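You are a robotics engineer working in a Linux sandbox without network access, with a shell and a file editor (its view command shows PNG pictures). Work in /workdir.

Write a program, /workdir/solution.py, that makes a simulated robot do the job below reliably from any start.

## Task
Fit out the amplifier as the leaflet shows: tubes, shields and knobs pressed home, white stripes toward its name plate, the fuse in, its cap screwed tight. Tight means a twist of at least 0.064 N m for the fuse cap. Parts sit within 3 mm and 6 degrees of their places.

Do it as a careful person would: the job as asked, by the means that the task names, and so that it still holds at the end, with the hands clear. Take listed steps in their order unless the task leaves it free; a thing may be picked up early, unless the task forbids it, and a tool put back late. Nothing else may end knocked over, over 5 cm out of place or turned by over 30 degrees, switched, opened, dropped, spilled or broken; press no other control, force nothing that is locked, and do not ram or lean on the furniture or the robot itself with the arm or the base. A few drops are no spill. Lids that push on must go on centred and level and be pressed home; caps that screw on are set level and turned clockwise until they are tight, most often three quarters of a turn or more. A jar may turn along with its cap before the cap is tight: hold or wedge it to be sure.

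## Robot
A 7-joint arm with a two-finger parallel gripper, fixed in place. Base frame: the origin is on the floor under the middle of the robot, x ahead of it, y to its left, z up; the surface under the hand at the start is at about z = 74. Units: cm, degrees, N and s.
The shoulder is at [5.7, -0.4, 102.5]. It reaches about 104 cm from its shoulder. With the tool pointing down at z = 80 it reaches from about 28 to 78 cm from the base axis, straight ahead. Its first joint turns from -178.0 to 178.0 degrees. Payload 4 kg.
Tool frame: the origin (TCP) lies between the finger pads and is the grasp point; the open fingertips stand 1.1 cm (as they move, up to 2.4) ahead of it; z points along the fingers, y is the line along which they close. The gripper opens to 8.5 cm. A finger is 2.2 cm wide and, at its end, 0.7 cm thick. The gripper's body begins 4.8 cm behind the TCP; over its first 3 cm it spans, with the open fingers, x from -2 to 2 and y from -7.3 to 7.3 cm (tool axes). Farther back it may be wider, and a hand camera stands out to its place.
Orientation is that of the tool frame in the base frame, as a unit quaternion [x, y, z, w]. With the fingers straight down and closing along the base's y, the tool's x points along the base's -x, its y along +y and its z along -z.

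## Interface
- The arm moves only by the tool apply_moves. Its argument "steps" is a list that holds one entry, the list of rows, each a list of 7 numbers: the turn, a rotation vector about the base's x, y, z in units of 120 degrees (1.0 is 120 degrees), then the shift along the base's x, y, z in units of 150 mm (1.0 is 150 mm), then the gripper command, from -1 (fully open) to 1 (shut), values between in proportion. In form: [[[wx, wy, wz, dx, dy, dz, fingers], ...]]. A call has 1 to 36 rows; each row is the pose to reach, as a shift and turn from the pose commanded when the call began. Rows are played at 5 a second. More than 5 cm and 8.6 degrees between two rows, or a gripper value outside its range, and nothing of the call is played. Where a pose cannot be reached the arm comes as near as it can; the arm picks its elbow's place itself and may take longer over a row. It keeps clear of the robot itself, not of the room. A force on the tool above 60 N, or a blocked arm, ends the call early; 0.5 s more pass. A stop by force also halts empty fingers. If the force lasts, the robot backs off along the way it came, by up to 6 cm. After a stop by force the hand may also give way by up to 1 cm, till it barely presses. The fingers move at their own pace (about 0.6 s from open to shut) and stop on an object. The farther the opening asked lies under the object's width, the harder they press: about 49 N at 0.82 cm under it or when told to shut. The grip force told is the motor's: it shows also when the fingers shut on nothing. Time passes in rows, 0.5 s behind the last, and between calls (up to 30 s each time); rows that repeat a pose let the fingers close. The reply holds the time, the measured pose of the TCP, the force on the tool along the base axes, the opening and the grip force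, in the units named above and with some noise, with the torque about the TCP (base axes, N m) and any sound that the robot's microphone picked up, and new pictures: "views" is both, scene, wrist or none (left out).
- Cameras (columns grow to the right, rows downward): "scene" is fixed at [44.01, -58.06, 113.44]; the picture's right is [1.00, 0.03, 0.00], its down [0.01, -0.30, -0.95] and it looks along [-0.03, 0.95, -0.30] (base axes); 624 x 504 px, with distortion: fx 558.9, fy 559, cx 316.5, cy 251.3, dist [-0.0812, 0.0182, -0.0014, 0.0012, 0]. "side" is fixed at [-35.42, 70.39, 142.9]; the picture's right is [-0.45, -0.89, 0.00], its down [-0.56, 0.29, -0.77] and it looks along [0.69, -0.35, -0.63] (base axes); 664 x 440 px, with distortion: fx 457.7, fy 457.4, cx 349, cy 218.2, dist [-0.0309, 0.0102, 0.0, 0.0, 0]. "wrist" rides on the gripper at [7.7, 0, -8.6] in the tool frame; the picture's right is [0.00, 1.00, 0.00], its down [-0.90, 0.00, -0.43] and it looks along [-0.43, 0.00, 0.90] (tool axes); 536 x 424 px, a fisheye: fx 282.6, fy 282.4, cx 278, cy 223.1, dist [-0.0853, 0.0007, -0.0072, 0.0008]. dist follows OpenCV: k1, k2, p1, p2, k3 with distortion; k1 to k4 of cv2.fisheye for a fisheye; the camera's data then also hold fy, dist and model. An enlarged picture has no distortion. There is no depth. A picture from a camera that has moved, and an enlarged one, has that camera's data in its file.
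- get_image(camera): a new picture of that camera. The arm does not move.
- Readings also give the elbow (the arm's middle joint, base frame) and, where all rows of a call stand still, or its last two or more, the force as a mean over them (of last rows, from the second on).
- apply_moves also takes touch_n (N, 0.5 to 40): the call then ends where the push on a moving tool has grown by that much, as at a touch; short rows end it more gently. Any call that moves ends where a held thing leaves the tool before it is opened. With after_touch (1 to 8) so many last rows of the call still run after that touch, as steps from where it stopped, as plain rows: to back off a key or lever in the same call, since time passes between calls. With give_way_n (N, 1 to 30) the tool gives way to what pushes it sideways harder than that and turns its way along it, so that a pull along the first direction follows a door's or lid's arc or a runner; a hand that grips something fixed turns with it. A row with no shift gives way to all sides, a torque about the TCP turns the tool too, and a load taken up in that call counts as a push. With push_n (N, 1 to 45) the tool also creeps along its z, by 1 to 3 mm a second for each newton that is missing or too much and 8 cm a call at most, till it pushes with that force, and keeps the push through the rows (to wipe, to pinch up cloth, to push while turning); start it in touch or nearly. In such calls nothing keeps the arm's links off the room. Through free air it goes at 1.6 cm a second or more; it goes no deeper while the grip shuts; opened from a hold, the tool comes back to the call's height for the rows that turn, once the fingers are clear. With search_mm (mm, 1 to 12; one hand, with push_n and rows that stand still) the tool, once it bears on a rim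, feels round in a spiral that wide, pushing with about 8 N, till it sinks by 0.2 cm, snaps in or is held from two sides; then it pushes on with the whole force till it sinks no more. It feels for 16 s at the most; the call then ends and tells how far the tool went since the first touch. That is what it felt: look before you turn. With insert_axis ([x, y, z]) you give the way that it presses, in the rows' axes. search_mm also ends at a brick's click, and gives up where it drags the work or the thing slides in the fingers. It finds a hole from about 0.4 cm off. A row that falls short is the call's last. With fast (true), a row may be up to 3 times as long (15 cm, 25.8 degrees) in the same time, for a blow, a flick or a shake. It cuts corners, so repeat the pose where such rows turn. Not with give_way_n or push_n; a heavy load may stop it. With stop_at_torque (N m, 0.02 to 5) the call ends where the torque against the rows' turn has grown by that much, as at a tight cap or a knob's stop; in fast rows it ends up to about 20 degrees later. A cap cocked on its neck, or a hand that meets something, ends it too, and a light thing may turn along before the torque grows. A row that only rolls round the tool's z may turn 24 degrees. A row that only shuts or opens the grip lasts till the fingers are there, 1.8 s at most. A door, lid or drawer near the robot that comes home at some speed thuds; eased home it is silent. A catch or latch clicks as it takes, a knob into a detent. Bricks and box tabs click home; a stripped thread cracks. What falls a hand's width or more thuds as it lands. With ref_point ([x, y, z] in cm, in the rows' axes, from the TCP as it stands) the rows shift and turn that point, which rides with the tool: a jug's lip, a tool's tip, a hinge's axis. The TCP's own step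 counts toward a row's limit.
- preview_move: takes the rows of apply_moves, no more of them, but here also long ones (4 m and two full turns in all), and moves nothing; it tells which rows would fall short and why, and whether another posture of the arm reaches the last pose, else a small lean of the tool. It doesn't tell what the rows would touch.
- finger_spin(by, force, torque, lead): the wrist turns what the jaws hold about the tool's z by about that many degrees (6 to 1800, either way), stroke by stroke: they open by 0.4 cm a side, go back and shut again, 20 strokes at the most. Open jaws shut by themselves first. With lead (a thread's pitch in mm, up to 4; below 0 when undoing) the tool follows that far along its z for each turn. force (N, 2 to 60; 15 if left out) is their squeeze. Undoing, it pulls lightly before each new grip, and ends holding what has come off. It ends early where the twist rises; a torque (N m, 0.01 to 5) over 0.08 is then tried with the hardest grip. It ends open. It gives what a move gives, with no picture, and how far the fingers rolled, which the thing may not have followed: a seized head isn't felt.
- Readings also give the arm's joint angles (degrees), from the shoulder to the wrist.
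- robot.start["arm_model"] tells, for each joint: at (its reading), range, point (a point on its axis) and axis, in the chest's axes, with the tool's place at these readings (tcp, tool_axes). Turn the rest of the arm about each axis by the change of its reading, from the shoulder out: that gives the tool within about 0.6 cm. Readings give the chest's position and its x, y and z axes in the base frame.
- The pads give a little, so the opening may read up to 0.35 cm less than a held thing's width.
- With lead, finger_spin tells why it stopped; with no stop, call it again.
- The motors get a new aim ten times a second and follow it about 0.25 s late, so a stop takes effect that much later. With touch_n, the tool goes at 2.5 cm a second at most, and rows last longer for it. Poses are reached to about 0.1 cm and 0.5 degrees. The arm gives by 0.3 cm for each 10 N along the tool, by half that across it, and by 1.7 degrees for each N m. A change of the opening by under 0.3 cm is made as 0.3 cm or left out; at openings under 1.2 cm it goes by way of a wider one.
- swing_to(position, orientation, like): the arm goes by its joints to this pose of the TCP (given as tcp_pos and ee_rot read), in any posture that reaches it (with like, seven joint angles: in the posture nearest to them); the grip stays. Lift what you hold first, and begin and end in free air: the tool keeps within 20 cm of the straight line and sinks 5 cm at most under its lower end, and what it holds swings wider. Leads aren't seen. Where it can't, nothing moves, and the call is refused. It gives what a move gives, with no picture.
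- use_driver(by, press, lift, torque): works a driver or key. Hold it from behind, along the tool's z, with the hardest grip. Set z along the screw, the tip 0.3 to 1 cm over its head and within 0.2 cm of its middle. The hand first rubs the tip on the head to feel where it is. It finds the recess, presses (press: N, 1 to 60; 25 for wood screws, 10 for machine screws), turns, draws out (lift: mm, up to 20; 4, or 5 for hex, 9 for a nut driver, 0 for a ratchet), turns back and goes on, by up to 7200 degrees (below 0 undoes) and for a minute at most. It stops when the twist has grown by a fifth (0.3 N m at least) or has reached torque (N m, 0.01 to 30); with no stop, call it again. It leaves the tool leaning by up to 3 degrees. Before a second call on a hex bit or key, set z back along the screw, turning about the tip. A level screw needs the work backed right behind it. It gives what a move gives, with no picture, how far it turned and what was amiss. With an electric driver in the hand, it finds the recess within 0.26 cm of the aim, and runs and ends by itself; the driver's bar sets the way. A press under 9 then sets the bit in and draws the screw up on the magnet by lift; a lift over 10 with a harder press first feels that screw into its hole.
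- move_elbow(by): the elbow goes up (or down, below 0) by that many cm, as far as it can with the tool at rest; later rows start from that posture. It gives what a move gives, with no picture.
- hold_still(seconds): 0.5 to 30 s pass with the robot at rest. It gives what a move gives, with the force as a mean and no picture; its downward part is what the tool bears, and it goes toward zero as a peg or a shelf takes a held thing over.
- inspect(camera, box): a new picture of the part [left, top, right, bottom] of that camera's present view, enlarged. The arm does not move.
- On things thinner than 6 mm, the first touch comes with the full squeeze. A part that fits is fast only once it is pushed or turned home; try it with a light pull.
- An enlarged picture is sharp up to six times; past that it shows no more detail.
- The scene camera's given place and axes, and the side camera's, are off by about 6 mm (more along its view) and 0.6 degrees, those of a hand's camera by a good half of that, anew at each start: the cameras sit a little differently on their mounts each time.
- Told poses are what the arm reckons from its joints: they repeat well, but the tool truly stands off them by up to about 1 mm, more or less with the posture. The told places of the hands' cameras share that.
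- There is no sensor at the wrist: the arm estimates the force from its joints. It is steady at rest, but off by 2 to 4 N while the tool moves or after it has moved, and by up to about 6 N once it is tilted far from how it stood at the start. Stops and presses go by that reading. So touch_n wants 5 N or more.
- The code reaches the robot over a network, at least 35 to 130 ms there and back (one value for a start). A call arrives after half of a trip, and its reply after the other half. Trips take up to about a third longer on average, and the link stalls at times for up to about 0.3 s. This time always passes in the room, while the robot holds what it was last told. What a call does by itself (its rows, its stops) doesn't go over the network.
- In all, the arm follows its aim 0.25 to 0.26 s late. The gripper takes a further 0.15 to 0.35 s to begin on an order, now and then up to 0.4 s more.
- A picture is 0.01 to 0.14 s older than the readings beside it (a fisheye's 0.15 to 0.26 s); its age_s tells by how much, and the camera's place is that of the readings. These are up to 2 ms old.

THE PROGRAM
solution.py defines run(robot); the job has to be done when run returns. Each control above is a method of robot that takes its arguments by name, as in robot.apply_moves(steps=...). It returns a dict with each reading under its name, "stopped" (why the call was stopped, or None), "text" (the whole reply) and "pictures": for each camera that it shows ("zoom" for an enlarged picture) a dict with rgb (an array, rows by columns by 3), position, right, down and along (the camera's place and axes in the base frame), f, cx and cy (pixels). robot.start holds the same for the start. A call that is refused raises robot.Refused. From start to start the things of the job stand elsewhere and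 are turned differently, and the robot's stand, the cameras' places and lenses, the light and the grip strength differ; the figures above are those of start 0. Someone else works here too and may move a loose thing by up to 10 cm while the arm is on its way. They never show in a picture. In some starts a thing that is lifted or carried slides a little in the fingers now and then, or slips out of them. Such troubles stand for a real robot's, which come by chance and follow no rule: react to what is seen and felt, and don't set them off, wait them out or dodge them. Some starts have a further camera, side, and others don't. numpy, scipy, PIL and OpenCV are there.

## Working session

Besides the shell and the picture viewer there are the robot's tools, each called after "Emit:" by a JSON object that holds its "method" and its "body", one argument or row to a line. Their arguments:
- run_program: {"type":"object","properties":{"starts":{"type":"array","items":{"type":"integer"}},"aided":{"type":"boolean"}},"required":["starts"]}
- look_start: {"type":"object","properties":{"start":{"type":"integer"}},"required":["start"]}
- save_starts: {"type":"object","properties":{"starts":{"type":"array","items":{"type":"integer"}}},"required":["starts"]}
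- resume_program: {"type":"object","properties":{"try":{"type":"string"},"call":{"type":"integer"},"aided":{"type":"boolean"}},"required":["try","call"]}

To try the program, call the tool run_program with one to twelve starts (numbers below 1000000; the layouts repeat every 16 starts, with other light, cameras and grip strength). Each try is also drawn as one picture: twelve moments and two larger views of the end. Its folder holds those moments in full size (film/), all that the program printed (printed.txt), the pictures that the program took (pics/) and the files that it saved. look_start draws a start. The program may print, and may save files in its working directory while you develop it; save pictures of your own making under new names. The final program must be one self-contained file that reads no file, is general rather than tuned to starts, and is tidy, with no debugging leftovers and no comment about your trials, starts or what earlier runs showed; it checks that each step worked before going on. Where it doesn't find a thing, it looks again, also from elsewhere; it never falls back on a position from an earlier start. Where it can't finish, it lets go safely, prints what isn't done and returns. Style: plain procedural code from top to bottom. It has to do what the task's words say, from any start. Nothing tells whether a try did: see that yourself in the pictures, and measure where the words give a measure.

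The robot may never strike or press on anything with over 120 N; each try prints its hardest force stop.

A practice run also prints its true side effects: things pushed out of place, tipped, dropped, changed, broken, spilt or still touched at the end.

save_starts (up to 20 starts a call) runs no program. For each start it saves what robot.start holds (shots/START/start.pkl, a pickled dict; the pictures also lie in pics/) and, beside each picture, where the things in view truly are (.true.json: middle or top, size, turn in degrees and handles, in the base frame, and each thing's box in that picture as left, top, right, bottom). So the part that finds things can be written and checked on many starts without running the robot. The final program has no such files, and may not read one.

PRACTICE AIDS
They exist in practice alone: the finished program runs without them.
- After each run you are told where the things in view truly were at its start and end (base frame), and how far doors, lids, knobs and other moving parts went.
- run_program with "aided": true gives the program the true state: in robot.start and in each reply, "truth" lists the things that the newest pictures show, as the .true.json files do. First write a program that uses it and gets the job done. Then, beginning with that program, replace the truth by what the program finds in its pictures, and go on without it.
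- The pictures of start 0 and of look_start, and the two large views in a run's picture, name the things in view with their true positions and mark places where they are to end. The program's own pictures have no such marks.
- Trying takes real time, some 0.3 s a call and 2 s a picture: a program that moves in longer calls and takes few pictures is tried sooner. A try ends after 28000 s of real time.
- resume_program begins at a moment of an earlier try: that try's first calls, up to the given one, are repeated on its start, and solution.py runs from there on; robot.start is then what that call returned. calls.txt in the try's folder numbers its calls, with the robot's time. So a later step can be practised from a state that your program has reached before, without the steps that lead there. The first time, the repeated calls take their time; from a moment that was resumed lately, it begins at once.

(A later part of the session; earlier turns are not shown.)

```bash
cd /workdir && cat src/40_motion.py src/50_vision.py
```

```text
# ---------------------------------------------------------------- moving

def tool_pose(job):
    return pose(Rotation.from_quat(job.reading["ee_rot"]).as_matrix(), job.reading["tcp_pos"])


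@contextmanager
def attempt(job):
    """Lets the work go on after a step that fails, and keeps in mind whether it did."""
    try:
        yield
        job.troubled = False
    except (Trouble, job.robot.Refused) as trouble:
        print(f"Setback: {trouble}.")
        log(job, "TROUBLE", trouble)
        job.troubled = True


def lose(job, part, point, message):
    """Strikes the part from the list, to be sought again round the point."""
    job.parts = [other for other in job.parts if other is not part]
    job.held, job.lost_near = None, point
    raise Trouble(message)


def note(job, reading, aim=None):
    """Keeps a reading, its sounds, and the pose that the arm now aims at: where it stands, unless it got to the given one."""
    job.reading, job.at_rest = reading, False
    job.heard += "".join(line for line in reading["text"].splitlines() if line.startswith("heard"))
    tool = tool_pose(job)
    arrived = (aim is not None and not reading["stopped"] and distance(aim, tool) < 0.25
               and np.linalg.norm(turn_between(aim, tool)) < 1.2)
    job.aim = aim if arrived else tool
    log(job, "text", reading["text"].splitlines()[10:]) if job.held and (reading["stopped"] and "as much as" not in reading["stopped"] or "thud" in reading["text"]) else None
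    if job.held and reading["finger_gap"] < 0.4 * job.held.shape.width:
        lose(job, job.held, tool[:3, 3], f"the {job.held.kind} slipped out of the fingers")
    return arrived


def rest(job):
    """Lets the arm come to rest, if it has just moved."""
    if not job.at_rest:
        note(job, job.robot.hold_still(seconds=0.6), job.aim)
        job.aim, job.at_rest = job.aim if distance(job.aim, tool_pose(job)) < 0.13 else tool_pose(job), True


def play(job, poses, opening=None, **options):
    """Moves the tool through the poses, one to a row; tells whether it got to the last."""
    job.opening = job.opening if opening is None else opening
    fingers = float(np.clip(1 - 2 * job.opening / FULL_OPENING, -1, 1))
    while len(poses):
        count = min(36, int(np.argmax(np.append(np.linalg.norm(turn_between(job.aim, poses), axis=1) > 110, True))))
        now, poses = poses[:count], poses[count:]
        rows = np.column_stack([turn_between(job.aim, now) / 120, (now - job.aim)[:, :3, 3] / 15, np.full(count, fingers)])
        reading = job.robot.apply_moves(steps=[rows.tolist()], views="none", **options)
        if not note(job, reading, now[-1]):
            return False
    return True


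def glide(job, *targets, step=3.5, **options):
    """Moves the tool along straight lines through the targets."""
    corners = [job.aim, *targets]
    return play(job, np.concatenate([between(first, second, step, 2.2 * step)
                                     for first, second in zip(corners, corners[1:])]), **options)


def set_fingers(job, opening):
    if opening != job.opening:
        play(job, job.aim[None], opening)


def push(job, force, rows, **options):
    """Pushes straight down with this force for so many rows."""
    play(job, np.array([job.aim] * rows), push_n=force, insert_axis=[0, 0, -1], **options)
    job.aim = tool_pose(job)


def swing(job, target, joints):
    """Goes to the target by the arm's joints, in two halves if the whole is refused."""
    quaternion = Rotation.from_matrix(target[:3, :3]).as_quat()
    try:
        return note(job, job.robot.swing_to(position=target[:3, 3].tolist(), orientation=quaternion.tolist(),
                                            like=joints.tolist()), target)
    except job.robot.Refused:
        start = np.array(job.reading["joint angles"])
        if np.abs(joints - start).max() < 30:
            return glide(job, target)
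        halfway = (start + joints) / 2
        return swing(job, arm_chain(job, halfway[None])[0][0], halfway) and swing(job, target, joints)


def raised(job, tool, joints, height):
    """The pose that much higher, drawn toward the robot as far as its reach needs, with its joint angles."""
    inward = unit((place(job.chest, job.arm["point"][1]) - tool[:3, 3]) * [1, 1, 0])
    poses = shift(height * (EZ + np.outer([0, 0.3, 0.6, 1.0], inward))) @ tool
    solved, reached = solve_joints(job, poses, joints)
    return (poses[np.argmax(reached)], solved[np.argmax(reached)]) if reached.any() else (tool, joints)


def plan_way(job, target, joints):
    """The lowest way to the target with room all along it: straight up, across, and straight down.

    Returns the two upper corners and the joint angles to swing to between them (None: go straight), or None.
    """
    things, opening = obstacles(job), job.reading["finger_gap"]
    strays = [box(np.eye(4), (-200, 200), (-200, 200), (0, BOARD_TOP + 2.6))] if distance(job.aim, target) > 4 else []
    start = np.array(job.reading["joint angles"])
    ends = hand_clearance(job, np.array([job.aim, target]), opening, things)
    best = (-np.inf, None)
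    for level in sorted({min(job.aim[2, 3], target[2, 3]), max(job.aim[2, 3], target[2, 3]), *range(84, 116, 4)}):
        if level < min(job.aim[2, 3], target[2, 3]):
            continue
        first, first_joints = raised(job, job.aim, start, max(level - job.aim[2, 3], 0))
        last, last_joints = raised(job, target, joints, max(level - target[2, 3], 0))
        change = np.abs(last_joints - first_joints).max()
        straight = change < 35 and abs(first_joints[2]) < 20
        if straight:
            across = between(first, last, 1.5, 4)
        else:
            across = arm_chain(job, np.linspace(first_joints, last_joints, int(change / 2.5) + 2))[0]
        legs = [between(job.aim, first, 1.0), across, between(last, target, 1.0)]
        wanted = [min(1.0, ends[0] - 0.1), min(1.0, *ends) - 0.1 if straight else 1.8, min(1.0, ends[1] - 0.1)]
        spare = min(hand_clearance(job, leg, opening, things + strays * (leg is across)).min() - room
                    for leg, room in zip(legs, wanted))
        if spare > best[0]:
            best = (spare, (first, last, None if straight else last_joints))
        if spare >= 0:
            break
    return best[1] if best[0] > -0.7 else None


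def aloft(job, heading):
    """A pose high over the table, near the robot."""
    shoulder = place(job.chest, job.arm["point"][1])
    return shift(shoulder * [1, 1, 0] + 42 * ring(heading) + 108 * EZ) @ turn(EZ, heading + 180) @ FINGERS_DOWN


def travel(job, target, detour=True):
    """Takes the tool to the target, clear of all that is known."""
    joints, strain = postures(job, target[None])
    for _ in range(3 if np.isfinite(strain[0]) else 0):
        way = plan_way(job, target, joints[0])
        if way is None and detour:
            travel(job, aloft(job, bearing(job.aim[:3, 3])), detour=False)
            way, detour = plan_way(job, target, joints[0]), False
        if way is None:
            break
        first, last, swing_joints = way
        if swing_joints is None:
            arrived = glide(job, *[corner for corner in (first, last)
                                   if min(distance(corner, job.aim), distance(corner, target)) > 0.01], target)
        else:
            arrived = ((distance(job.aim, first) < 0.01 or glide(job, first)) and swing(job, last, swing_joints)
                       and (distance(last, target) < 0.01 or glide(job, target)))
        if arrived:
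            return
        log(job, "short", np.round(distance(job.aim, target), 2), np.round(turn_between(job.aim, target), 1), job.reading["text"].splitlines()[-1])
        if job.reading["stopped"]:
            raise Trouble(f"the arm stopped on its way ({job.reading['stopped']})")
    job.refused.append(target)
    raise Trouble("the hand found no way to a pose")


# ---------------------------------------------------------------- pictures

def told_pose(job, picture):
    """The hand camera's pose as the picture tells it, less its mean offset from what the tool's readings give."""
    axes = Rotation.from_matrix(np.array([picture[name] for name in ("right", "down", "along")]).T).as_matrix()
    told, expected = pose(axes, picture["position"]), tool_pose(job) @ CAMERA_MOUNT
    job.offsets.append([*(expected - told)[:3, 3], *turn_between(told, expected)])
    offset = np.mean(job.offsets, axis=0)
    return shift(told[:3, 3] + offset[:3]) @ turn(offset[3:]) @ pose(axes)


def read_picture(job, picture):
    """A picture of the hand camera with its told pose and its edge field."""
    rgb = picture["rgb"].astype(np.float32)
    tone = cv2.GaussianBlur(np.sqrt(rgb + 8), (0, 0), 1.25)
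    detail = 1.5 * (tone - cv2.GaussianBlur(tone, (0, 0), 3.0))
    across, down = (cv2.Sobel(detail, cv2.CV_32F, *order, scale=1 / 8) for order in ((1, 0), (0, 1)))
    power = np.sum(across ** 2 + down ** 2, axis=2)
    faint = max(2.4 * np.sqrt(np.percentile(power, 35)), 0.045)
    field = np.dstack([np.sum(across ** 2 - down ** 2, axis=2), 2 * np.sum(across * down, axis=2)])
    return SimpleNamespace(rgb=rgb, tone=tone, faint=faint, fields={0: field / (power + faint ** 2)[..., None]},
                           told=told_pose(job, picture), opening=job.reading["finger_gap"],
                           focus=np.array([picture["f"], picture.get("fy", picture["f"])]),
                           centre=np.array([picture["cx"], picture["cy"]]), fisheye=picture.get("dist"))


def camera_pose(job, shot):
    return shot.told @ job.camera_error


def shot_tool(shot):
    """Where the tool stood when the picture was taken."""
    return shot.told @ inverse(CAMERA_MOUNT)


def project(shot, points):
    """Pixels of points given in the camera's axes."""
    if shot.fisheye is None:
        return points[..., :2] / np.maximum(points[..., 2:], 0.1) * shot.focus + shot.centre
    slant = np.arctan2(np.linalg.norm(points[..., :2], axis=-1), points[..., 2])
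    bent = slant * np.polyval([*shot.fisheye[::-1], 1], slant ** 2)
    return unit(points[..., :2]) * bent[..., None] * shot.focus + shot.centre


def sample(image, pixels):
    """The image's values at these pixels (any array of them); zero outside it."""
    flat = np.ascontiguousarray(pixels, np.float32).reshape(-1, 2)
    padded = np.zeros((len(flat) // 1024 + 1, 1024, 2), np.float32)
    padded.reshape(-1, 2)[:len(flat)] = flat
    values = cv2.remap(image, padded, None, cv2.INTER_LINEAR)
    return values.reshape((-1,) + image.shape[2:])[:len(flat)].reshape(pixels.shape[:-1] + image.shape[2:])


def in_picture(shot, pixels, border=3):
    return np.all((pixels > border) & (pixels < np.array(shot.rgb.shape[1::-1]) - 1 - border), axis=-1)


def snap(job, point, size):
    """An enlarged picture of the hand camera that shows a ball of this radius round the point."""
    rest(job)
    local = place(inverse(job.aim @ CAMERA_MOUNT @ job.camera_error), point)
    rim = local + size * unit(np.cross(local, ring(np.arange(0, 360, 45))))
    pixels = project(job.lens, rim)
    middle, half = (pixels.max(0) + pixels.min(0)) / 2, np.maximum(np.ptp(pixels, axis=0) / 2, 42)
    limit = np.array(job.lens.rgb.shape[1::-1])
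    corners = np.concatenate([np.clip(middle - half, 0, limit - 40), np.clip(middle + half, 40, limit)])
    reply = job.robot.inspect(camera="wrist", box=[int(round(value)) for value in corners])
    watch(job, reply)
    return read_picture(job, reply["pictures"]["zoom"])


def view_candidates(job, point, reach):
    """Tool poses that have the point in the free part of the hand camera's view, and the ways to their cameras."""
    outward = bearing(point - place(job.chest, job.arm["point"][1]))
    leans = np.vstack([[0, 0], grid(outward + np.arange(0, 360, 60), [16, 32])])
    tools = (turn(ring(leans[:, 0] + 90), -leans[:, 1])[:, None]
             @ turn(EZ, outward + 180 + np.arange(-150, 151, 30)) @ FINGERS_DOWN).reshape(-1, 4, 4)
    tools = np.concatenate([tools, pose(job.aim[:3, :3])[None]])
    sights = unit(np.array([[0, -0.1, 1], [0, -0.45, 1], [-0.38, -0.25, 1], [0.38, -0.25, 1]]))
    tools, sights = np.repeat(tools, len(sights), axis=0), np.tile(sights, (len(tools), 1))
    cameras = tools @ CAMERA_MOUNT
    ways = -(cameras[:, :3, :3] @ sights[..., None])[..., 0]
    return shift(point + reach * ways - cameras[:, :3, 3]) @ tools, ways


def look_at(job, point, size, reach, wanted=EZ, earlier=(), without=(), eagerness=1.0):
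    """Goes where the hand camera sees the point, from near the wanted side and not as in the earlier shots."""
    tools, ways = view_candidates(job, point, reach)
    joints, cost = postures(job, tools)
    cost = cost + eagerness * angle(ways, wanted) / 20 + np.abs(joints - job.reading["joint angles"]).max(axis=1) / 70
    for shot in earlier:
        cost += np.maximum(34 - angle(ways, shot.told[:3, 3] - point), 0) / 4
    things, screens = obstacles(job), obstacles(job, without)
    probes = point + np.vstack([[0, 0, 0.3], ring(np.arange(0, 360, 60)) * min(0.4 * size, 1.5) + 0.3 * EZ])
    order = np.argsort(cost)[:min(np.isfinite(cost).sum(), 200)]
    cost[order] += [6 * out_of_sight(screens, probes, point + reach * way).mean() for way in ways[order]]
    for index in order[np.argsort(cost[order])]:
        if (hand_clearance(job, tools[index:index + 1], job.reading["finger_gap"], things)[0] > 2.0
                and plan_way(job, tools[index], joints[index])):
            travel(job, tools[index])
            return snap(job, point, size)
    if reach > 44:
        raise Trouble("no place to look from")
    travel(job, aloft(job, bearing(job.aim[:3, 3])))
    return look_at(job, point, size, reach + 6, wanted, earlier, without, eagerness)


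# ---------------------------------------------------------------- fitting outlines to pictures

def self_hidden(shape, points, eye):
    """Which points the shape's own opaque pieces hide from the eye, all in the shape's frame."""
    foot, head, lower, upper = shape.opaque.T[:, :, None]
    rays = eye - points
    ends = (np.stack([foot + 0.01, head - 0.01]) - points[:, 2]) / (rays[:, 2] + 1e-9)
    enter, leave = np.maximum(ends.min(axis=0), 0), np.minimum(ends.max(axis=0), 1)
    closest = -np.sum(points[:, :2] * rays[:, :2], axis=1) / (np.sum(rays[:, :2] ** 2, axis=1) + 1e-9)
    spots = points + np.stack([enter, leave, np.clip(closest, enter, leave)])[..., None] * rays
    radius = lower + (upper - lower) * (spots[..., 2] - foot) / (head - foot)
    return np.any((enter < leave) & (np.hypot(spots[..., 0], spots[..., 1]) < radius - 0.02), axis=(0, 1))


def round_outline(shape, eye, spacing):
    """Points on the edges that a round shape shows to the eye, and the edges' directions there."""
    points, directions = [], []
    for height, radius in shape.rims:
        spokes = ring(np.linspace(0, 360, int(2 * np.pi * radius / spacing) + 4, endpoint=False))
        points.append(spokes * radius + height * EZ)
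        directions.append(spokes[:, [1, 0, 2]] * [-1, 1, 0])
    for foot, head, lower, upper in shape.sides:
        taper = (upper - lower) / (head - foot)
        cosine = (lower + taper * (eye[2] - foot)) / max(np.hypot(eye[0], eye[1]), 1e-6)
        if abs(cosine) < 1:
            count = int((head - foot) * np.hypot(*unit(eye - foot * EZ)[:2]) / spacing) + 1
            heights = foot + (np.arange(count)[:, None] + 0.5) / count * (head - foot)
            for spoke in ring(bearing(eye) + np.degrees(np.arccos(cosine)) * np.array([-1, 1])):
                points.append(spoke * (lower + taper * (heights - foot)) + heights * EZ)
                directions.append(np.tile(unit(spoke * taper + EZ), (count, 1)))
    if shape.stripe_seen:
        facing = np.sum(shape.stripe.normals * unit(eye - shape.stripe.points), axis=1) > 0.25
        points += [shape.stripe.points[facing] + side * shape.stripe.width * EX for side in (-0.5, 0.5)]
        directions += [shape.stripe.directions[facing]] * 2
    points, directions = np.vstack(points), np.vstack(directions)
    shown = ~self_hidden(shape, points, eye)
    return points[shown], directions[shown]


def polygon_outline(corners, spacing):
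    """Points along the sides of a closed polygon, and the sides' directions."""
    points, directions = [], []
    for start, end in zip(corners, np.roll(corners, -1, axis=0)):
        count = int(np.linalg.norm(end - start) / spacing) + 1
        points.append(start + (np.arange(count)[:, None] + 0.5) / count * (end - start))
        directions.append(np.tile(unit(end - start), (count, 1)))
    return np.vstack(points), np.vstack(directions)


def in_view(job, shot, points, screens, border=3):
    """Which points of the room lie in the picture, hidden neither by the screens nor by the fingers."""
    camera = camera_pose(job, shot)
    shown = in_picture(shot, project(shot, place(inverse(camera), points)), border)
    if shown.any():
        fingers = hand_boxes(shot.opening, shot_tool(shot))[:9]
        fingers = [(frame, half + 0.1, is_round) for frame, half, is_round in fingers]
        shown[shown] = ~out_of_sight([*screens, *fingers], points[shown], camera[:3, 3])
    return shown


def drawn(shot, points, directions):
    """Pixels and edge normals of outline points given in the camera's axes."""
    pixels = project(shot, points)
    along = unit(project(shot, points + 0.01 * directions) - pixels)
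    return pixels, along[..., ::-1] * [1, -1]


def edge_match(shot, pixels, normals, blur=0):
    """From -1 to 1 for each pixel: how clearly an edge with that normal passes within about blur pixels."""
    if blur not in shot.fields:
        shot.fields[blur] = cv2.GaussianBlur(shot.fields[0], (0, 0), blur)
    field = sample(shot.fields[blur], pixels)
    return field[..., 0] * (normals[..., 0] ** 2 - normals[..., 1] ** 2) + field[..., 1] * 2 * normals.prod(axis=-1)


def nearest_edges(shot, pixels, normals, width):
    """How far along each normal the most likely edge lies, within width pixels, and how clear it is."""
    steps = np.arange(-width - 1, width + 2)
    lines = pixels[:, None] + steps[:, None] * normals[:, None]
    sideways = 1.5 * normals[:, None, ::-1] * [1, -1]
    profile = sum(sample(shot.tone, lines + side * sideways) for side in (-1, 0, 1)) / 3
    slope = np.linalg.norm(profile[:, 2:] - profile[:, :-2], axis=2) / 2
    before, here, after = slope[:, :-2], slope[:, 1:-1], slope[:, 2:]
    clear = here ** 2 / (here ** 2 + shot.faint ** 2) * (here >= before) * (here >= after)
    clear *= in_picture(shot, lines[:, :1]) & in_picture(shot, lines[:, -1:])
    best = (np.arange(len(pixels)), np.argmax(clear * here ** 0.3 * np.exp(-(steps[2:-2] / width) ** 2), axis=1))
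    between_pixels = 0.5 * (before - after)[best] / np.minimum((before + after - 2 * here)[best], -1e-6)
    return steps[2:-2][best[1]] + np.clip(between_pixels, -1, 1), clear[best]


def fit_outline(shots, outline, placing, spread, reaches, first=0.0):
    """Finds the values that lay a model's outline on the pictures' edges.

    placing(values) gives the model's pose in each shot's camera, outline(shot, pose) its visible edge points;
    spread is how far each value is expected to stray from zero, reaches how far to seek edges, round by round.
    """
    spread = np.asarray(spread, float)
    values = np.zeros(len(spread)) + first
    for reach in reaches:
        frames = placing(values)
        nudged = np.array([placing(values + 0.001 * row) for row in np.eye(len(spread))])
        slopes, gaps, weights = [], [], []
        for index, (shot, frame) in enumerate(zip(shots, frames)):
            points, directions = outline(shot, frame)
            if len(points) < 5:
                continue
            seen = place(frame, points)
            scale = shot.focus[0] / np.median(seen[:, 2])
            pixels, normals = drawn(shot, seen, directions @ frame[:3, :3].T)
            offsets, clear = nearest_edges(shot, pixels, normals, max(3, int(reach * scale)))
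            moved = project(shot, place(nudged[:, index], points)) - pixels
            slopes.append(np.sum(moved * normals, axis=2).T / 0.001 / scale)
            gaps.append(offsets / scale)
            weights.append(clear)
        if not slopes:
            break
        slopes, gaps, weights = np.vstack(slopes), np.concatenate(gaps), np.concatenate(weights)
        step = np.zeros(len(spread))
        for tolerance in reach * np.array([1.0, 0.6, 0.4, 0.3, 0.25]):
            trust = weights / (1 + ((gaps - slopes @ step) / tolerance) ** 2) ** 2 / (0.03 + 0.5 * reach) ** 2
            step = np.linalg.solve(slopes.T @ (trust[:, None] * slopes) + np.diag(spread ** -2),
                                   slopes.T @ (trust * gaps) - values / spread ** 2)
        values = values + step
    return values


def best_slide(shot, outline, frame, span):
    """The shift across the view, up to span each way, that lays the outline best on the picture's edges."""
    points, directions = outline(shot, frame)
    if len(points) < 5:
        return np.zeros(3)
    seen = place(frame, points)
    pixels, normals = drawn(shot, seen, directions @ frame[:3, :3].T)
    scale = shot.focus[0] / np.median(seen[:, 2])
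    slides = grid(*[np.linspace(-span, span, 2 * int(span * scale / 3) + 3)] * 2)
    matches = edge_match(shot, pixels + scale * slides[:, None], normals, blur=1.5).mean(axis=1)
    return shot.told[:3, :3] @ np.append(slides[np.argmax(matches)], 0)


def outline_matches(shots, outline, frames):
    """The edge match of each visible outline point, for the model at these poses in the shots' cameras."""
    matches = [np.zeros(0)]
    for shot, frame in zip(shots, frames):
        points, directions = outline(shot, frame)
        if len(points):
            matches.append(edge_match(shot, *drawn(shot, place(frame, points), directions @ frame[:3, :3].T)))
    return np.concatenate(matches)


def visible_outline(job, edges, screens):
    """An outline for fit_outline from edges(eye), without what is hidden or outside the picture."""
    def outline(shot, frame):
        points, directions = edges(inverse(frame)[:3, 3])
        shown = in_view(job, shot, place(camera_pose(job, shot) @ frame, points), screens)
        return points[shown], directions[shown]
    return outline


def in_cameras(job, shots, frame):
    return np.array([inverse(camera_pose(job, shot)) @ frame for shot in shots])
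```

```bash
cd /workdir && cat src/55_amplifier.py src/60_parts.py
```

```text
# ---------------------------------------------------------------- finding the amplifier

def socket_edges(eye):
    """The outer rims of the six sockets' tops, in the amplifier's frame."""
    spokes = ring(np.arange(0, 360, 10))
    points = [spot + spokes * shape.radius for shape, spot in FITTINGS[:6]]
    return np.vstack(points), np.tile(np.cross(EZ, spokes), (6, 1))


def guess_amplifier(job, shot):
    """The likeliest poses of the amplifier in one wide picture, from the pattern of its sockets."""
    cell, count = 0.25, 400
    origin = shot.told[:3, 3] * [1, 1, 0] - cell * count / 2 * np.array([1, 1, 0])
    cells = origin + np.pad(grid(np.arange(count), np.arange(count)) * cell, ((0, 0), (0, 1)))
    to_camera = inverse(camera_pose(job, shot))
    roundness = {}
    for shape, spot in FITTINGS[0], FITTINGS[3]:
        total = 0
        for radius in shape.radius, shape.rims[:, 1].min():
            for spoke in ring(np.arange(0, 360, 30)):
                pixels, normals = drawn(shot, place(to_camera, cells + spoke * radius + spot[2] * EZ),
                                        to_camera[:3, :3] @ np.cross(EZ, spoke))
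                total = total + edge_match(shot, pixels, normals, blur=0.7)
        roundness[shape.radius] = cv2.dilate(np.sqrt(np.maximum(total, 0)).reshape(count, count), np.ones((2, 2)))
    guesses = []
    for heading in range(0, 360, 3):
        total = sum(np.roll(roundness[shape.radius], -np.round(place(turn(EZ, heading), spot)[:2] / cell).astype(int),
                            axis=(0, 1)) for shape, spot in FITTINGS[:6])
        guesses.append((total.max(), shift(cells[np.argmax(total)]) @ turn(EZ, heading)))
    return [frame for _, frame in sorted(guesses, key=lambda guess: -guess[0])[:4]]


def fit_amplifier(job, shots, frame, reaches, screens=()):
    """The amplifier's pose near the given one that suits the shots, and how well its sockets match there."""
    def placed(values):
        return frame @ twist([values[0], values[1], values[2], 0, 0, values[3]])

    outline = visible_outline(job, socket_edges, screens)
    frame = placed(fit_outline(shots, outline, lambda values: in_cameras(job, shots, placed(values)), [1, 1, 0.5, 3], reaches))
    matches = outline_matches(shots, outline, in_cameras(job, shots, frame))
    return frame, matches.sum() / max(len(matches), 100 * len(shots))


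def calibrate(job, shots):
    """Fits how the hand camera truly sits, together with the amplifier's pose; tells how well the sockets match."""
    outline = visible_outline(job, socket_edges, [])
    sockets = BIG_SOCKETS + SMALL_SOCKETS
    seen = []
    for shot, frame in zip(shots, in_cameras(job, shots, job.amp)):
        frame, _ = fit_amplifier(job, [shot], shift(best_slide(shot, outline, frame, 1.8)) @ job.amp, [0.2, 0.15, 0.1])
        seen.append(unit(place(in_cameras(job, [shot], frame)[0], sockets)))
    amp = pose(job.amp[:3, :3], job.amp[:3, 3] * [1, 1, 0])
    spread = np.array([0.4, 0.4, 0.5, 0.5, 0.5, 0.5, 1, 1, 0.03, 2])

    def placing(values):
        job.camera_error = twist(values[:6])
        job.amp = amp @ twist([values[6], values[7], values[8], 0, 0, values[9]])
        return in_cameras(job, shots, job.amp)

    def misfit(values):
        return np.append(800 * (unit(place(placing(values), sockets)) - seen), values / spread)

    rough = least_squares(misfit, np.zeros(10), loss="soft_l1").x
    values = fit_outline(shots, outline, placing, spread, [0.15, 0.1, 0.08, 0.06], rough)
    return min(outline_matches([shot], outline, [frame]).mean() for shot, frame in zip(shots, placing(values)))


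def wide_views(job):
    """Wide pictures from where the hand stands, then from high above the table, all round the robot's front."""
    yield job.lens
    here = bearing(job.aim[:3, 3])
    for heading in sorted(range(-90, 91, 30), key=lambda heading: abs(heading - here)):
        travel(job, aloft(job, heading) @ turn(EY, 20))
        rest(job)
        yield read_picture(job, job.robot.get_image(camera="wrist")["pictures"]["wrist"])


def find_amplifier(job):
    """Finds the amplifier by its sockets, and calibrates the hand camera on them."""
    for shot in wide_views(job):
        frame, match = max((fit_amplifier(job, [shot], guess, [0.6, 0.4, 0.3]) for guess in guess_amplifier(job, shot)),
                           key=lambda result: result[1])
        if match < 0.35:
            continue
        sockets = place(frame, [0, 2, 81.3])
        overview = look_at(job, sockets, 13, 36)
        frame, match = max((fit_amplifier(job, [overview], guess, [0.6, 0.4, 0.2]) for guess in guess_amplifier(job, overview)),
                           key=lambda result: result[1])
        if match < 0.45:
            continue
        unknown, job.amp, sockets = job.unexplored, frame, place(frame, [0, 2, 81.3])
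        job.unexplored = [box(frame, (-80, 80), (20, 80), (0, 102)), box(frame, (-80, -19), (-40, 20), (0, 88)),
                          box(frame, (19, 80), (-40, 20), (0, 88))]
        outward = bearing(sockets - place(job.chest, job.arm["point"][1]))
        side = 1 if job.reading["joint angles"][6] > 0 else -1
        shots = [overview]
        for heading, height, reach in ((125, 45, 25), (70, 75, 22), (0, 55, 26), (-70, 45, 23), (-125, 70, 30)):
            way = ring(outward + side * heading) + np.tan(np.radians(height)) * EZ
            shots.append(look_at(job, sockets, 9, reach, way, eagerness=4))
        if calibrate(job, shots) > 0.45:
            return
        job.amp, job.unexplored, job.camera_error = None, unknown, np.eye(4)
    raise Trouble("the amplifier was not found")


def find_polygon(job, shots, corners, xs, ys, headings):
    """The pose, among these places in the amplifier's frame, of a thing with this rim; None if it is not there."""
    points, directions = polygon_outline(corners, 3.0)
    choices = grid(xs, ys, headings)
    frames = job.amp @ shift(choices * [1, 1, 0]) @ turn(EZ, choices[:, 2])
    total = 0
    for shot in shots:
        seen = inverse(camera_pose(job, shot)) @ frames
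        pixels, normals = drawn(shot, place(seen, points), directions @ np.swapaxes(seen[:, :3, :3], 1, 2))
        total = total + edge_match(shot, pixels, normals, blur=shot.focus[0] / 110).sum(axis=1)
    outline = visible_outline(job, lambda eye: polygon_outline(corners, 1.0), [])
    fits = []
    for frame in frames[np.argsort(-total)[:6]]:
        def placed(values):
            return frame @ twist([values[0], values[1], 0, 0, 0, values[2]])

        frame = placed(fit_outline(shots, outline, lambda values: in_cameras(job, shots, placed(values)),
                                   [1, 1, 3], [0.8, 0.6, 0.3]))
        matches = outline_matches(shots, outline, in_cameras(job, shots, frame))
        fits.append((matches.sum() / max(len(matches), 80), frame))
    match, frame = max(fits, key=lambda fit: fit[0])
    return frame if match > 0.4 else None


# ---------------------------------------------------------------- finding the parts

def middle(shape, frame):
    return place(frame, shape.length / 2 * EZ)


def tilt(frame):
    return angle(frame[..., :3, 2], EZ)


def colour_map(shot, colour):
    """From -1 to 1 for each pixel: how well it shows that colour."""
    if colour not in shot.fields:
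        red, green, blue = np.moveaxis(cv2.GaussianBlur(shot.rgb, (0, 0), 1.0) + 3, 2, 0)
        brightest = np.maximum(np.maximum(red, green), blue)
        level = np.median(brightest)
        shot.fields[colour] = np.clip({
            "black": lambda: (0.62 - brightest / level) / 0.15,
            "metal": lambda: np.minimum(brightest / level - 0.4, blue / brightest - 0.45) / 0.15,
            "red": lambda: (0.47 - green / red) / 0.12,
            "yellow": lambda: np.minimum(0.45 - blue / green, green / red - 0.5) / 0.1,
        }[colour](), -1, 1).astype(np.float32)
    return shot.fields[colour]


def painted_spots(shape, eye):
    """For each painted piece that the eye sees: its colour and points on it."""
    spokes = ring(np.arange(0, 360, 30))
    for (foot, head, lower, upper), colour in shape.paint:
        share = np.array([0.2, 0.5, 0.8])[:, None, None]
        points = spokes * (lower + share * (upper - lower)) + (foot + share * (head - foot)) * EZ
        facing = np.sum(unit(spokes * (head - foot) + (lower - upper) * EZ) * unit(eye - points), axis=-1)
        if np.any(facing > 0.3):
            yield colour, points[facing > 0.3]


def part_outline(job, shape, screens):
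    return visible_outline(job, lambda eye: round_outline(shape, eye, min(0.25, shape.radius / 4)), screens)


def part_match(job, shots, shape, frame, screens):
    """From about 0 to 1: how well the shots show such a part at this pose, by its edges and its colours."""
    frames = in_cameras(job, shots, frame)
    edges = outline_matches(shots, part_outline(job, shape, screens), frames)
    colours = [np.ones(1)]
    for shot, seen in zip(shots, frames):
        for colour, points in painted_spots(shape, inverse(seen)[:3, 3]):
            points = points[in_view(job, shot, place(frame, points), screens)]
            colours.append(sample(colour_map(shot, colour), project(shot, place(seen, points))))
    return edges.sum() / (len(edges) + 8) - 0.2 * (1 - np.concatenate(colours).mean())


def fit_part(job, shots, shape, frame, screens, reaches, spread=(0.5, 0.5, 0.5, 10, 10, 10), axes=np.eye(4)):
    """The part's pose near the given one that suits the shots best, and its match.

    spread tells how far it may have shifted along, and turned about, these axes through its middle.
    """
    pivot = pose(axes[:3, :3], middle(shape, frame))
    local = inverse(pivot) @ frame
    values = fit_outline(shots, part_outline(job, shape, screens),
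                         lambda values: in_cameras(job, shots, pivot @ twist(values) @ local), spread, reaches)
    frame = pivot @ twist(values) @ local
    return frame, part_match(job, shots, shape, frame, screens)


def refit(job, shot, shape, frames, screens, spread, axes=np.eye(4)):
    """The part's pose and match in one shot: near the first of these poses, unless another suits clearly better."""
    seen = inverse(camera_pose(job, shot)) @ frames
    points, directions = part_outline(job, shape, screens)(shot, seen[0])
    if len(points) < 5:
        return frames[0], 0.0
    pixels, normals = drawn(shot, place(seen, points[::2]), directions[::2] @ np.swapaxes(seen[:, :3, :3], 1, 2))
    rough = edge_match(shot, pixels, normals, round(0.06 * shot.focus[0] / seen[0, 2, 3])).mean(axis=1)
    best = fit_part(job, [shot], shape, frames[0], screens, [0.3, 0.2, 0.1, 0.06], spread, axes)
    least = best[1] + 0.2
    for _ in range(3 if best[1] < 0.4 else 0):
        frame = frames[np.argmax(rough)]
        rough[(distance(frames, frame) < 0.35) & (angle(frames[:, :3, 2], frame[:3, 2]) < 9)] = -1
        frame, match = fit_part(job, [shot], shape, frame, screens, [0.15, 0.1, 0.08, 0.06], spread, axes)
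        if match > least:
            best, least = (frame, match), match
    return best


def resting_turns(shape):
    """Ways in which the part may be turned where it rests, with its middle at the origin."""
    tilts = [30, 60, 90, 105, 125, 150] if shape.length < 3 * shape.radius else [76, 90, 104]
    ways = grid(tilts, np.linspace(0, 360, int(5 * shape.length) + 8, endpoint=False))
    ways = np.vstack([ways, grid([0] if shape.holes else [0, 180], [0])])
    return turn(EZ, ways[:, 1]) @ turn(EY, ways[:, 0]) @ shift(-shape.length / 2 * EZ)


def rough_poses(job, shots, shape, spots):
    """For each way of resting, the spot of a small patch where the part suits the shots best: (match, pose)."""
    keel = np.array([[max(lower, upper), 0, height] for foot, head, lower, upper in shape.hull
                     for height in np.linspace(foot, head, int((head - foot) / 1.5) + 2)])
    views = [(shot, inverse(camera_pose(job, shot))) for shot in shots]
    for frame in resting_turns(shape):
        underside = spots[:, None] + place(frame, keel)
        middles = spots + np.max(surface_height(job, underside) - underside[..., 2], axis=1)[:, None] * EZ
        centre = np.median(middles, axis=0)
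        matches = 0
        for shot, to_camera in views:
            seen = to_camera @ shift(centre) @ frame
            eye = inverse(seen)[:3, 3]
            points, directions = round_outline(shape, eye, 0.22 * np.sqrt(shape.length * shape.radius))
            pixels, normals = drawn(shot, place(seen, points), directions @ seen[:3, :3].T)
            slides = (project(shot, place(to_camera, middles)) - project(shot, place(to_camera, centre)))[:, None]
            blur = round(0.15 * shot.focus[0] / place(to_camera, spots[0])[2])
            matches = matches + blur / 2 * edge_match(shot, pixels + slides, normals, blur).mean(axis=1)
            colours = [sample(colour_map(shot, colour), project(shot, place(seen, points[::2])) + slides)
                       for colour, points in painted_spots(shape, eye)]
            matches -= 0.2 * (1 - np.hstack(colours).mean(axis=1)) if colours else 0
        yield matches.max(), shift(middles[np.argmax(matches)]) @ frame


def overlap(shape, frame, things):
    """How deep the part's core reaches into the things."""
    axis = place(frame, np.outer(np.linspace(0.6, shape.length - 0.6, 9), EZ))
    return 0.5 * min(shape.radius, 1.0) - clearance(things, axis[None])[0]


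def sightings(job, shots, kinds, point, span, without=()):
    """Fitted poses of such parts within span of the point, clear of all that is known: (match, kind, pose), best first."""
    things = obstacles(job, without)
    found = []
    for kind in sorted(set(kinds)):
        shape = SHAPES[kind]
        spots = np.pad(grid(*[np.arange(-6, 6.1, 0.25)] * 2), ((0, 0), (0, 1)))
        spots = point + spots[np.linalg.norm(spots, axis=1) < span + 0.42 * shape.length]
        spots[:, 2] = surface_height(job, spots)
        spots = spots[clearance(things, (spots + EZ)[:, None]) > 0.4]
        tried = []
        for _, frame in sorted(rough_poses(job, shots, shape, spots), key=lambda guess: -guess[0]) if len(spots) else ():
            if len(tried) < 5 and all(angle(frame[:3, 2], other[:3, 2]) > 25 or distance(frame, other) > 2 for other in tried):
                tried.append(frame)
                frame, match = fit_part(job, shots, shape, frame, things, [0.5, 0.4, 0.3, 0.2, 0.12, 0.08])
                if overlap(shape, frame, things) < 0:
                    found.append((match, kind, frame))
    return sorted(found, key=lambda sighting: (0.2 - sighting[0]) * SHAPES[sighting[1]].length ** 0.6)


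def oddness(job, shot, spots, things):
    """How little the surfaces at these spots look bare in the shot, from 0 to 1; -1 where it does not show them."""
    to_camera = inverse(camera_pose(job, shot))
    brightness = np.log(cv2.GaussianBlur(shot.rgb, (0, 0), 1.2).sum(axis=2) + 30)
    contrast = cv2.morphologyEx(brightness, cv2.MORPH_GRADIENT, np.ones((5, 5)))
    odd = np.maximum(np.clip((contrast - 0.12) / 0.15, 0, 1), np.clip(colour_map(shot, "black"), 0, 1) / 4)
    shown = in_view(job, shot, spots + 0.1 * EZ, things, border=8)
    return np.where(shown, sample(odd, project(shot, place(to_camera, spots))), -1)


def odd_places(job, shots, low, high, highest):
    """Places of an area (in the amplifier's frame) where the shots show something unexplained, the oddest first."""
    xs, ys = np.arange(low[0], high[0], 0.3), np.arange(low[1], high[1], 0.3)
    spots = place(job.amp, grid(xs, ys, [0]))
    spots[:, 2] = surface_height(job, spots)
    levels = spots[:, 2].reshape(len(xs), len(ys))
    plain = (ndimage.morphological_gradient(levels, 3) == 0) & (levels < highest)
    for hole in place(job.amp, BIG_HOLES + SMALL_HOLES + FUSE_HOLES):
        plain &= np.linalg.norm(spots - hole, axis=1).reshape(levels.shape) > 1.3
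    things = [(frame, half + 0.15 * is_round, is_round) for frame, half, is_round in obstacles(job)]
    total, weight = np.zeros(levels.shape), np.zeros(levels.shape)
    for shot in shots:
        odd = oddness(job, shot, spots, things).reshape(levels.shape)
        steepness = unit(shot.told[:3, 3] - spots)[:, 2].reshape(levels.shape) ** 20
        trust = ndimage.binary_erosion(odd >= 0) * plain * steepness
        total, weight = total + trust * odd, weight + trust
    density = (ndimage.gaussian_filter(total / (weight + 1e-6), 2.5)
               / (0.3 + 0.7 * ndimage.gaussian_filter(1.0 * (weight > 1e-6), 2.5)))
    peaks = np.flatnonzero((density == ndimage.maximum_filter(density, 9)) & (density > 0.12))
    return [(density.flat[peak], spots[peak] + EZ) for peak in peaks[np.argsort(-density.flat[peaks])]]


def in_hole(job, shape, hole):
    return job.amp @ shift(np.array(hole) - shape.sink * EZ)


def standing_sightings(job, shots, kinds, point=None):
    """Fitted poses of such parts in the holes made for them (near the point, if given), the best first."""
    things = obstacles(job)
    found = []
    for kind in sorted(set(kinds)):
        shape = SHAPES[kind]
        for frame in (in_hole(job, shape, hole) for hole in shape.holes):
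            if point is None or np.linalg.norm((frame[:3, 3] - point)[:2]) < 3:
                frame, match = fit_part(job, shots, shape, frame, things, [0.15, 0.1], (0.05, 0.05, 0.03, 1, 1, 1))
                found.append((match, kind, frame))
    return sorted(found, key=lambda sighting: -sighting[0])


def missing_kinds(job):
    """The kinds of parts that the job needs and whose places are not known."""
    missing = [kind for kind, _ in STEPS]
    for part in job.parts:
        missing.remove(part.kind)
    return missing


def loose_parts(job, kind):
    return [part for part in job.parts if part.kind == kind and not part.fitted]


def known_parts(job):
    return [thing for part in job.parts for thing in hull_drums(part.shape, part.pose)]


def accept(job, found, then=SURE_MATCH):
    """Takes sure sightings of missing parts into the list of parts; after the first, those that match better than then."""
    least = SURE_MATCH
    for match, kind, frame in found:
        if match > least and kind in missing_kinds(job) and overlap(SHAPES[kind], frame, known_parts(job)) < 0:
            job.parts.append(SimpleNamespace(kind=kind, shape=SHAPES[kind], pose=frame, fitted=False, tries=0))
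            least = then
            log(job, "found", kind, round(match, 2), where(job, job.parts[-1]))


def survey(job, low, high):
    """Pictures from above of an area of the amplifier's frame, lane by lane, as far as the arm reaches."""
    xs, ys = (np.linspace(start, end, 2 * int(np.ceil((end - start) / 23)) + 1)[1::2] for start, end in zip(low, high))
    shots = []
    for lane, y in enumerate(ys):
        for x in xs[::-1 if lane % 2 else 1]:
            with suppress(Trouble):
                shots.append(look_at(job, place(job.amp, [x, y, 76]), 16, 37, eagerness=2))
    return shots


def identify_parts(job, shots, low, high, highest):
    """Finds missing parts in an area that the shots show: in their holes, then by close looks at all that is odd."""
    accept(job, standing_sightings(job, shots, missing_kinds(job)))
    visited = []
    for least in (0.55, 0.4, 0.25):
        places = [spot for density, spot in odd_places(job, shots, low, high, highest) if density > least][:20]
        if least < 0.5:
            places[:0] = [place(job.amp, hole) + EZ for kind in missing_kinds(job) for hole in SHAPES[kind].holes
                          if np.all((low < np.array(hole[:2])) & (high > np.array(hole[:2])))]
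        while places and missing_kinds(job):
            spot = places.pop(int(np.argmin(np.linalg.norm(places - job.aim[:3, 3], axis=1))) if least > 0.5 else 0)
            if (clearance(known_parts(job), spot[None, None])[0] < 0.9
                    or any(np.linalg.norm(spot - other) < 1.5 for other in visited)):
                continue
            visited.append(spot)
            with suppress(Trouble):
                close = [look_at(job, spot, 7.5, 25)]
                close.append(look_at(job, spot, 7.5, 25, earlier=close))
                accept(job, standing_sightings(job, close, missing_kinds(job), spot))
                accept(job, sightings(job, close, missing_kinds(job), spot, 1.6), then=CLEAR_MATCH)
        if not missing_kinds(job):
            break


def take_stock(job):
    """Surveys the table: the leaflet and the basket, which the hand has to keep clear of, and all the parts."""
    shots = survey(job, *WORK_AREA)
    amp = job.amp
    back = [look_at(job, place(amp, [x, 28, 86]), 24, 42, amp[:3, :3] @ [0, -0.6, 1]) for x in (-8, 14)]
    leaflet = find_polygon(job, back + shots[-4:-1], LEAFLET_FACE, np.arange(-30, 30), np.arange(15, 34, 0.7), np.arange(-24, 25, 2))
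    side = [look_at(job, place(amp, [52, 18, 80]), 24, 42)]
    basket = find_polygon(job, side + shots[4:7], BASKET_RIM, np.arange(44, 66, 0.8), np.arange(5, 32, 0.8), np.arange(-90, 90, 3))
    job.bystanders = []
    job.bystanders += [box(amp, (-40, 40), (20, 80), (0, 101))] if leaflet is None else [
        box(leaflet @ shift(LEAFLET_FACE[0] * EZ) @ turn(EX, -30), (-21, 21), (0, 9), (-0.3, 30.1))]
    job.bystanders += [box(amp, (38, 80), (2, 60), (0, 86))] if basket is None else [
        box(basket, (-12.6, 12.6), (-15.6, 15.6), (0, 83)), box(basket, (-10, 10), (-12, 12), (0, 86))]
    job.unexplored = [box(amp, (-80, 80), (-40, 40), (0, 82))]
    identify_parts(job, shots, *WORK_AREA, highest=78)
    job.unexplored = []


def search(job, kind):
    """Seeks a part: round where it was lost, then all over the work area, then beyond it."""
    low, high = np.array(WORK_AREA)
    areas = [(low, high), (low - 14, high + (14, 4))]
    if job.lost_near is not None:
        spot = place(inverse(job.amp), job.lost_near)[:2]
        areas.insert(0, (spot - 11.4, spot + 11.4))
    set_fingers(job, FULL_OPENING)
    job.unexplored = [box(job.amp, (-80, 80), (-40, 40), (0, 82))]
    for area in areas:
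        if not loose_parts(job, kind):
            identify_parts(job, survey(job, *area), *area, highest=82)
    job.unexplored, job.lost_near = [], None
    return loose_parts(job, kind)
```

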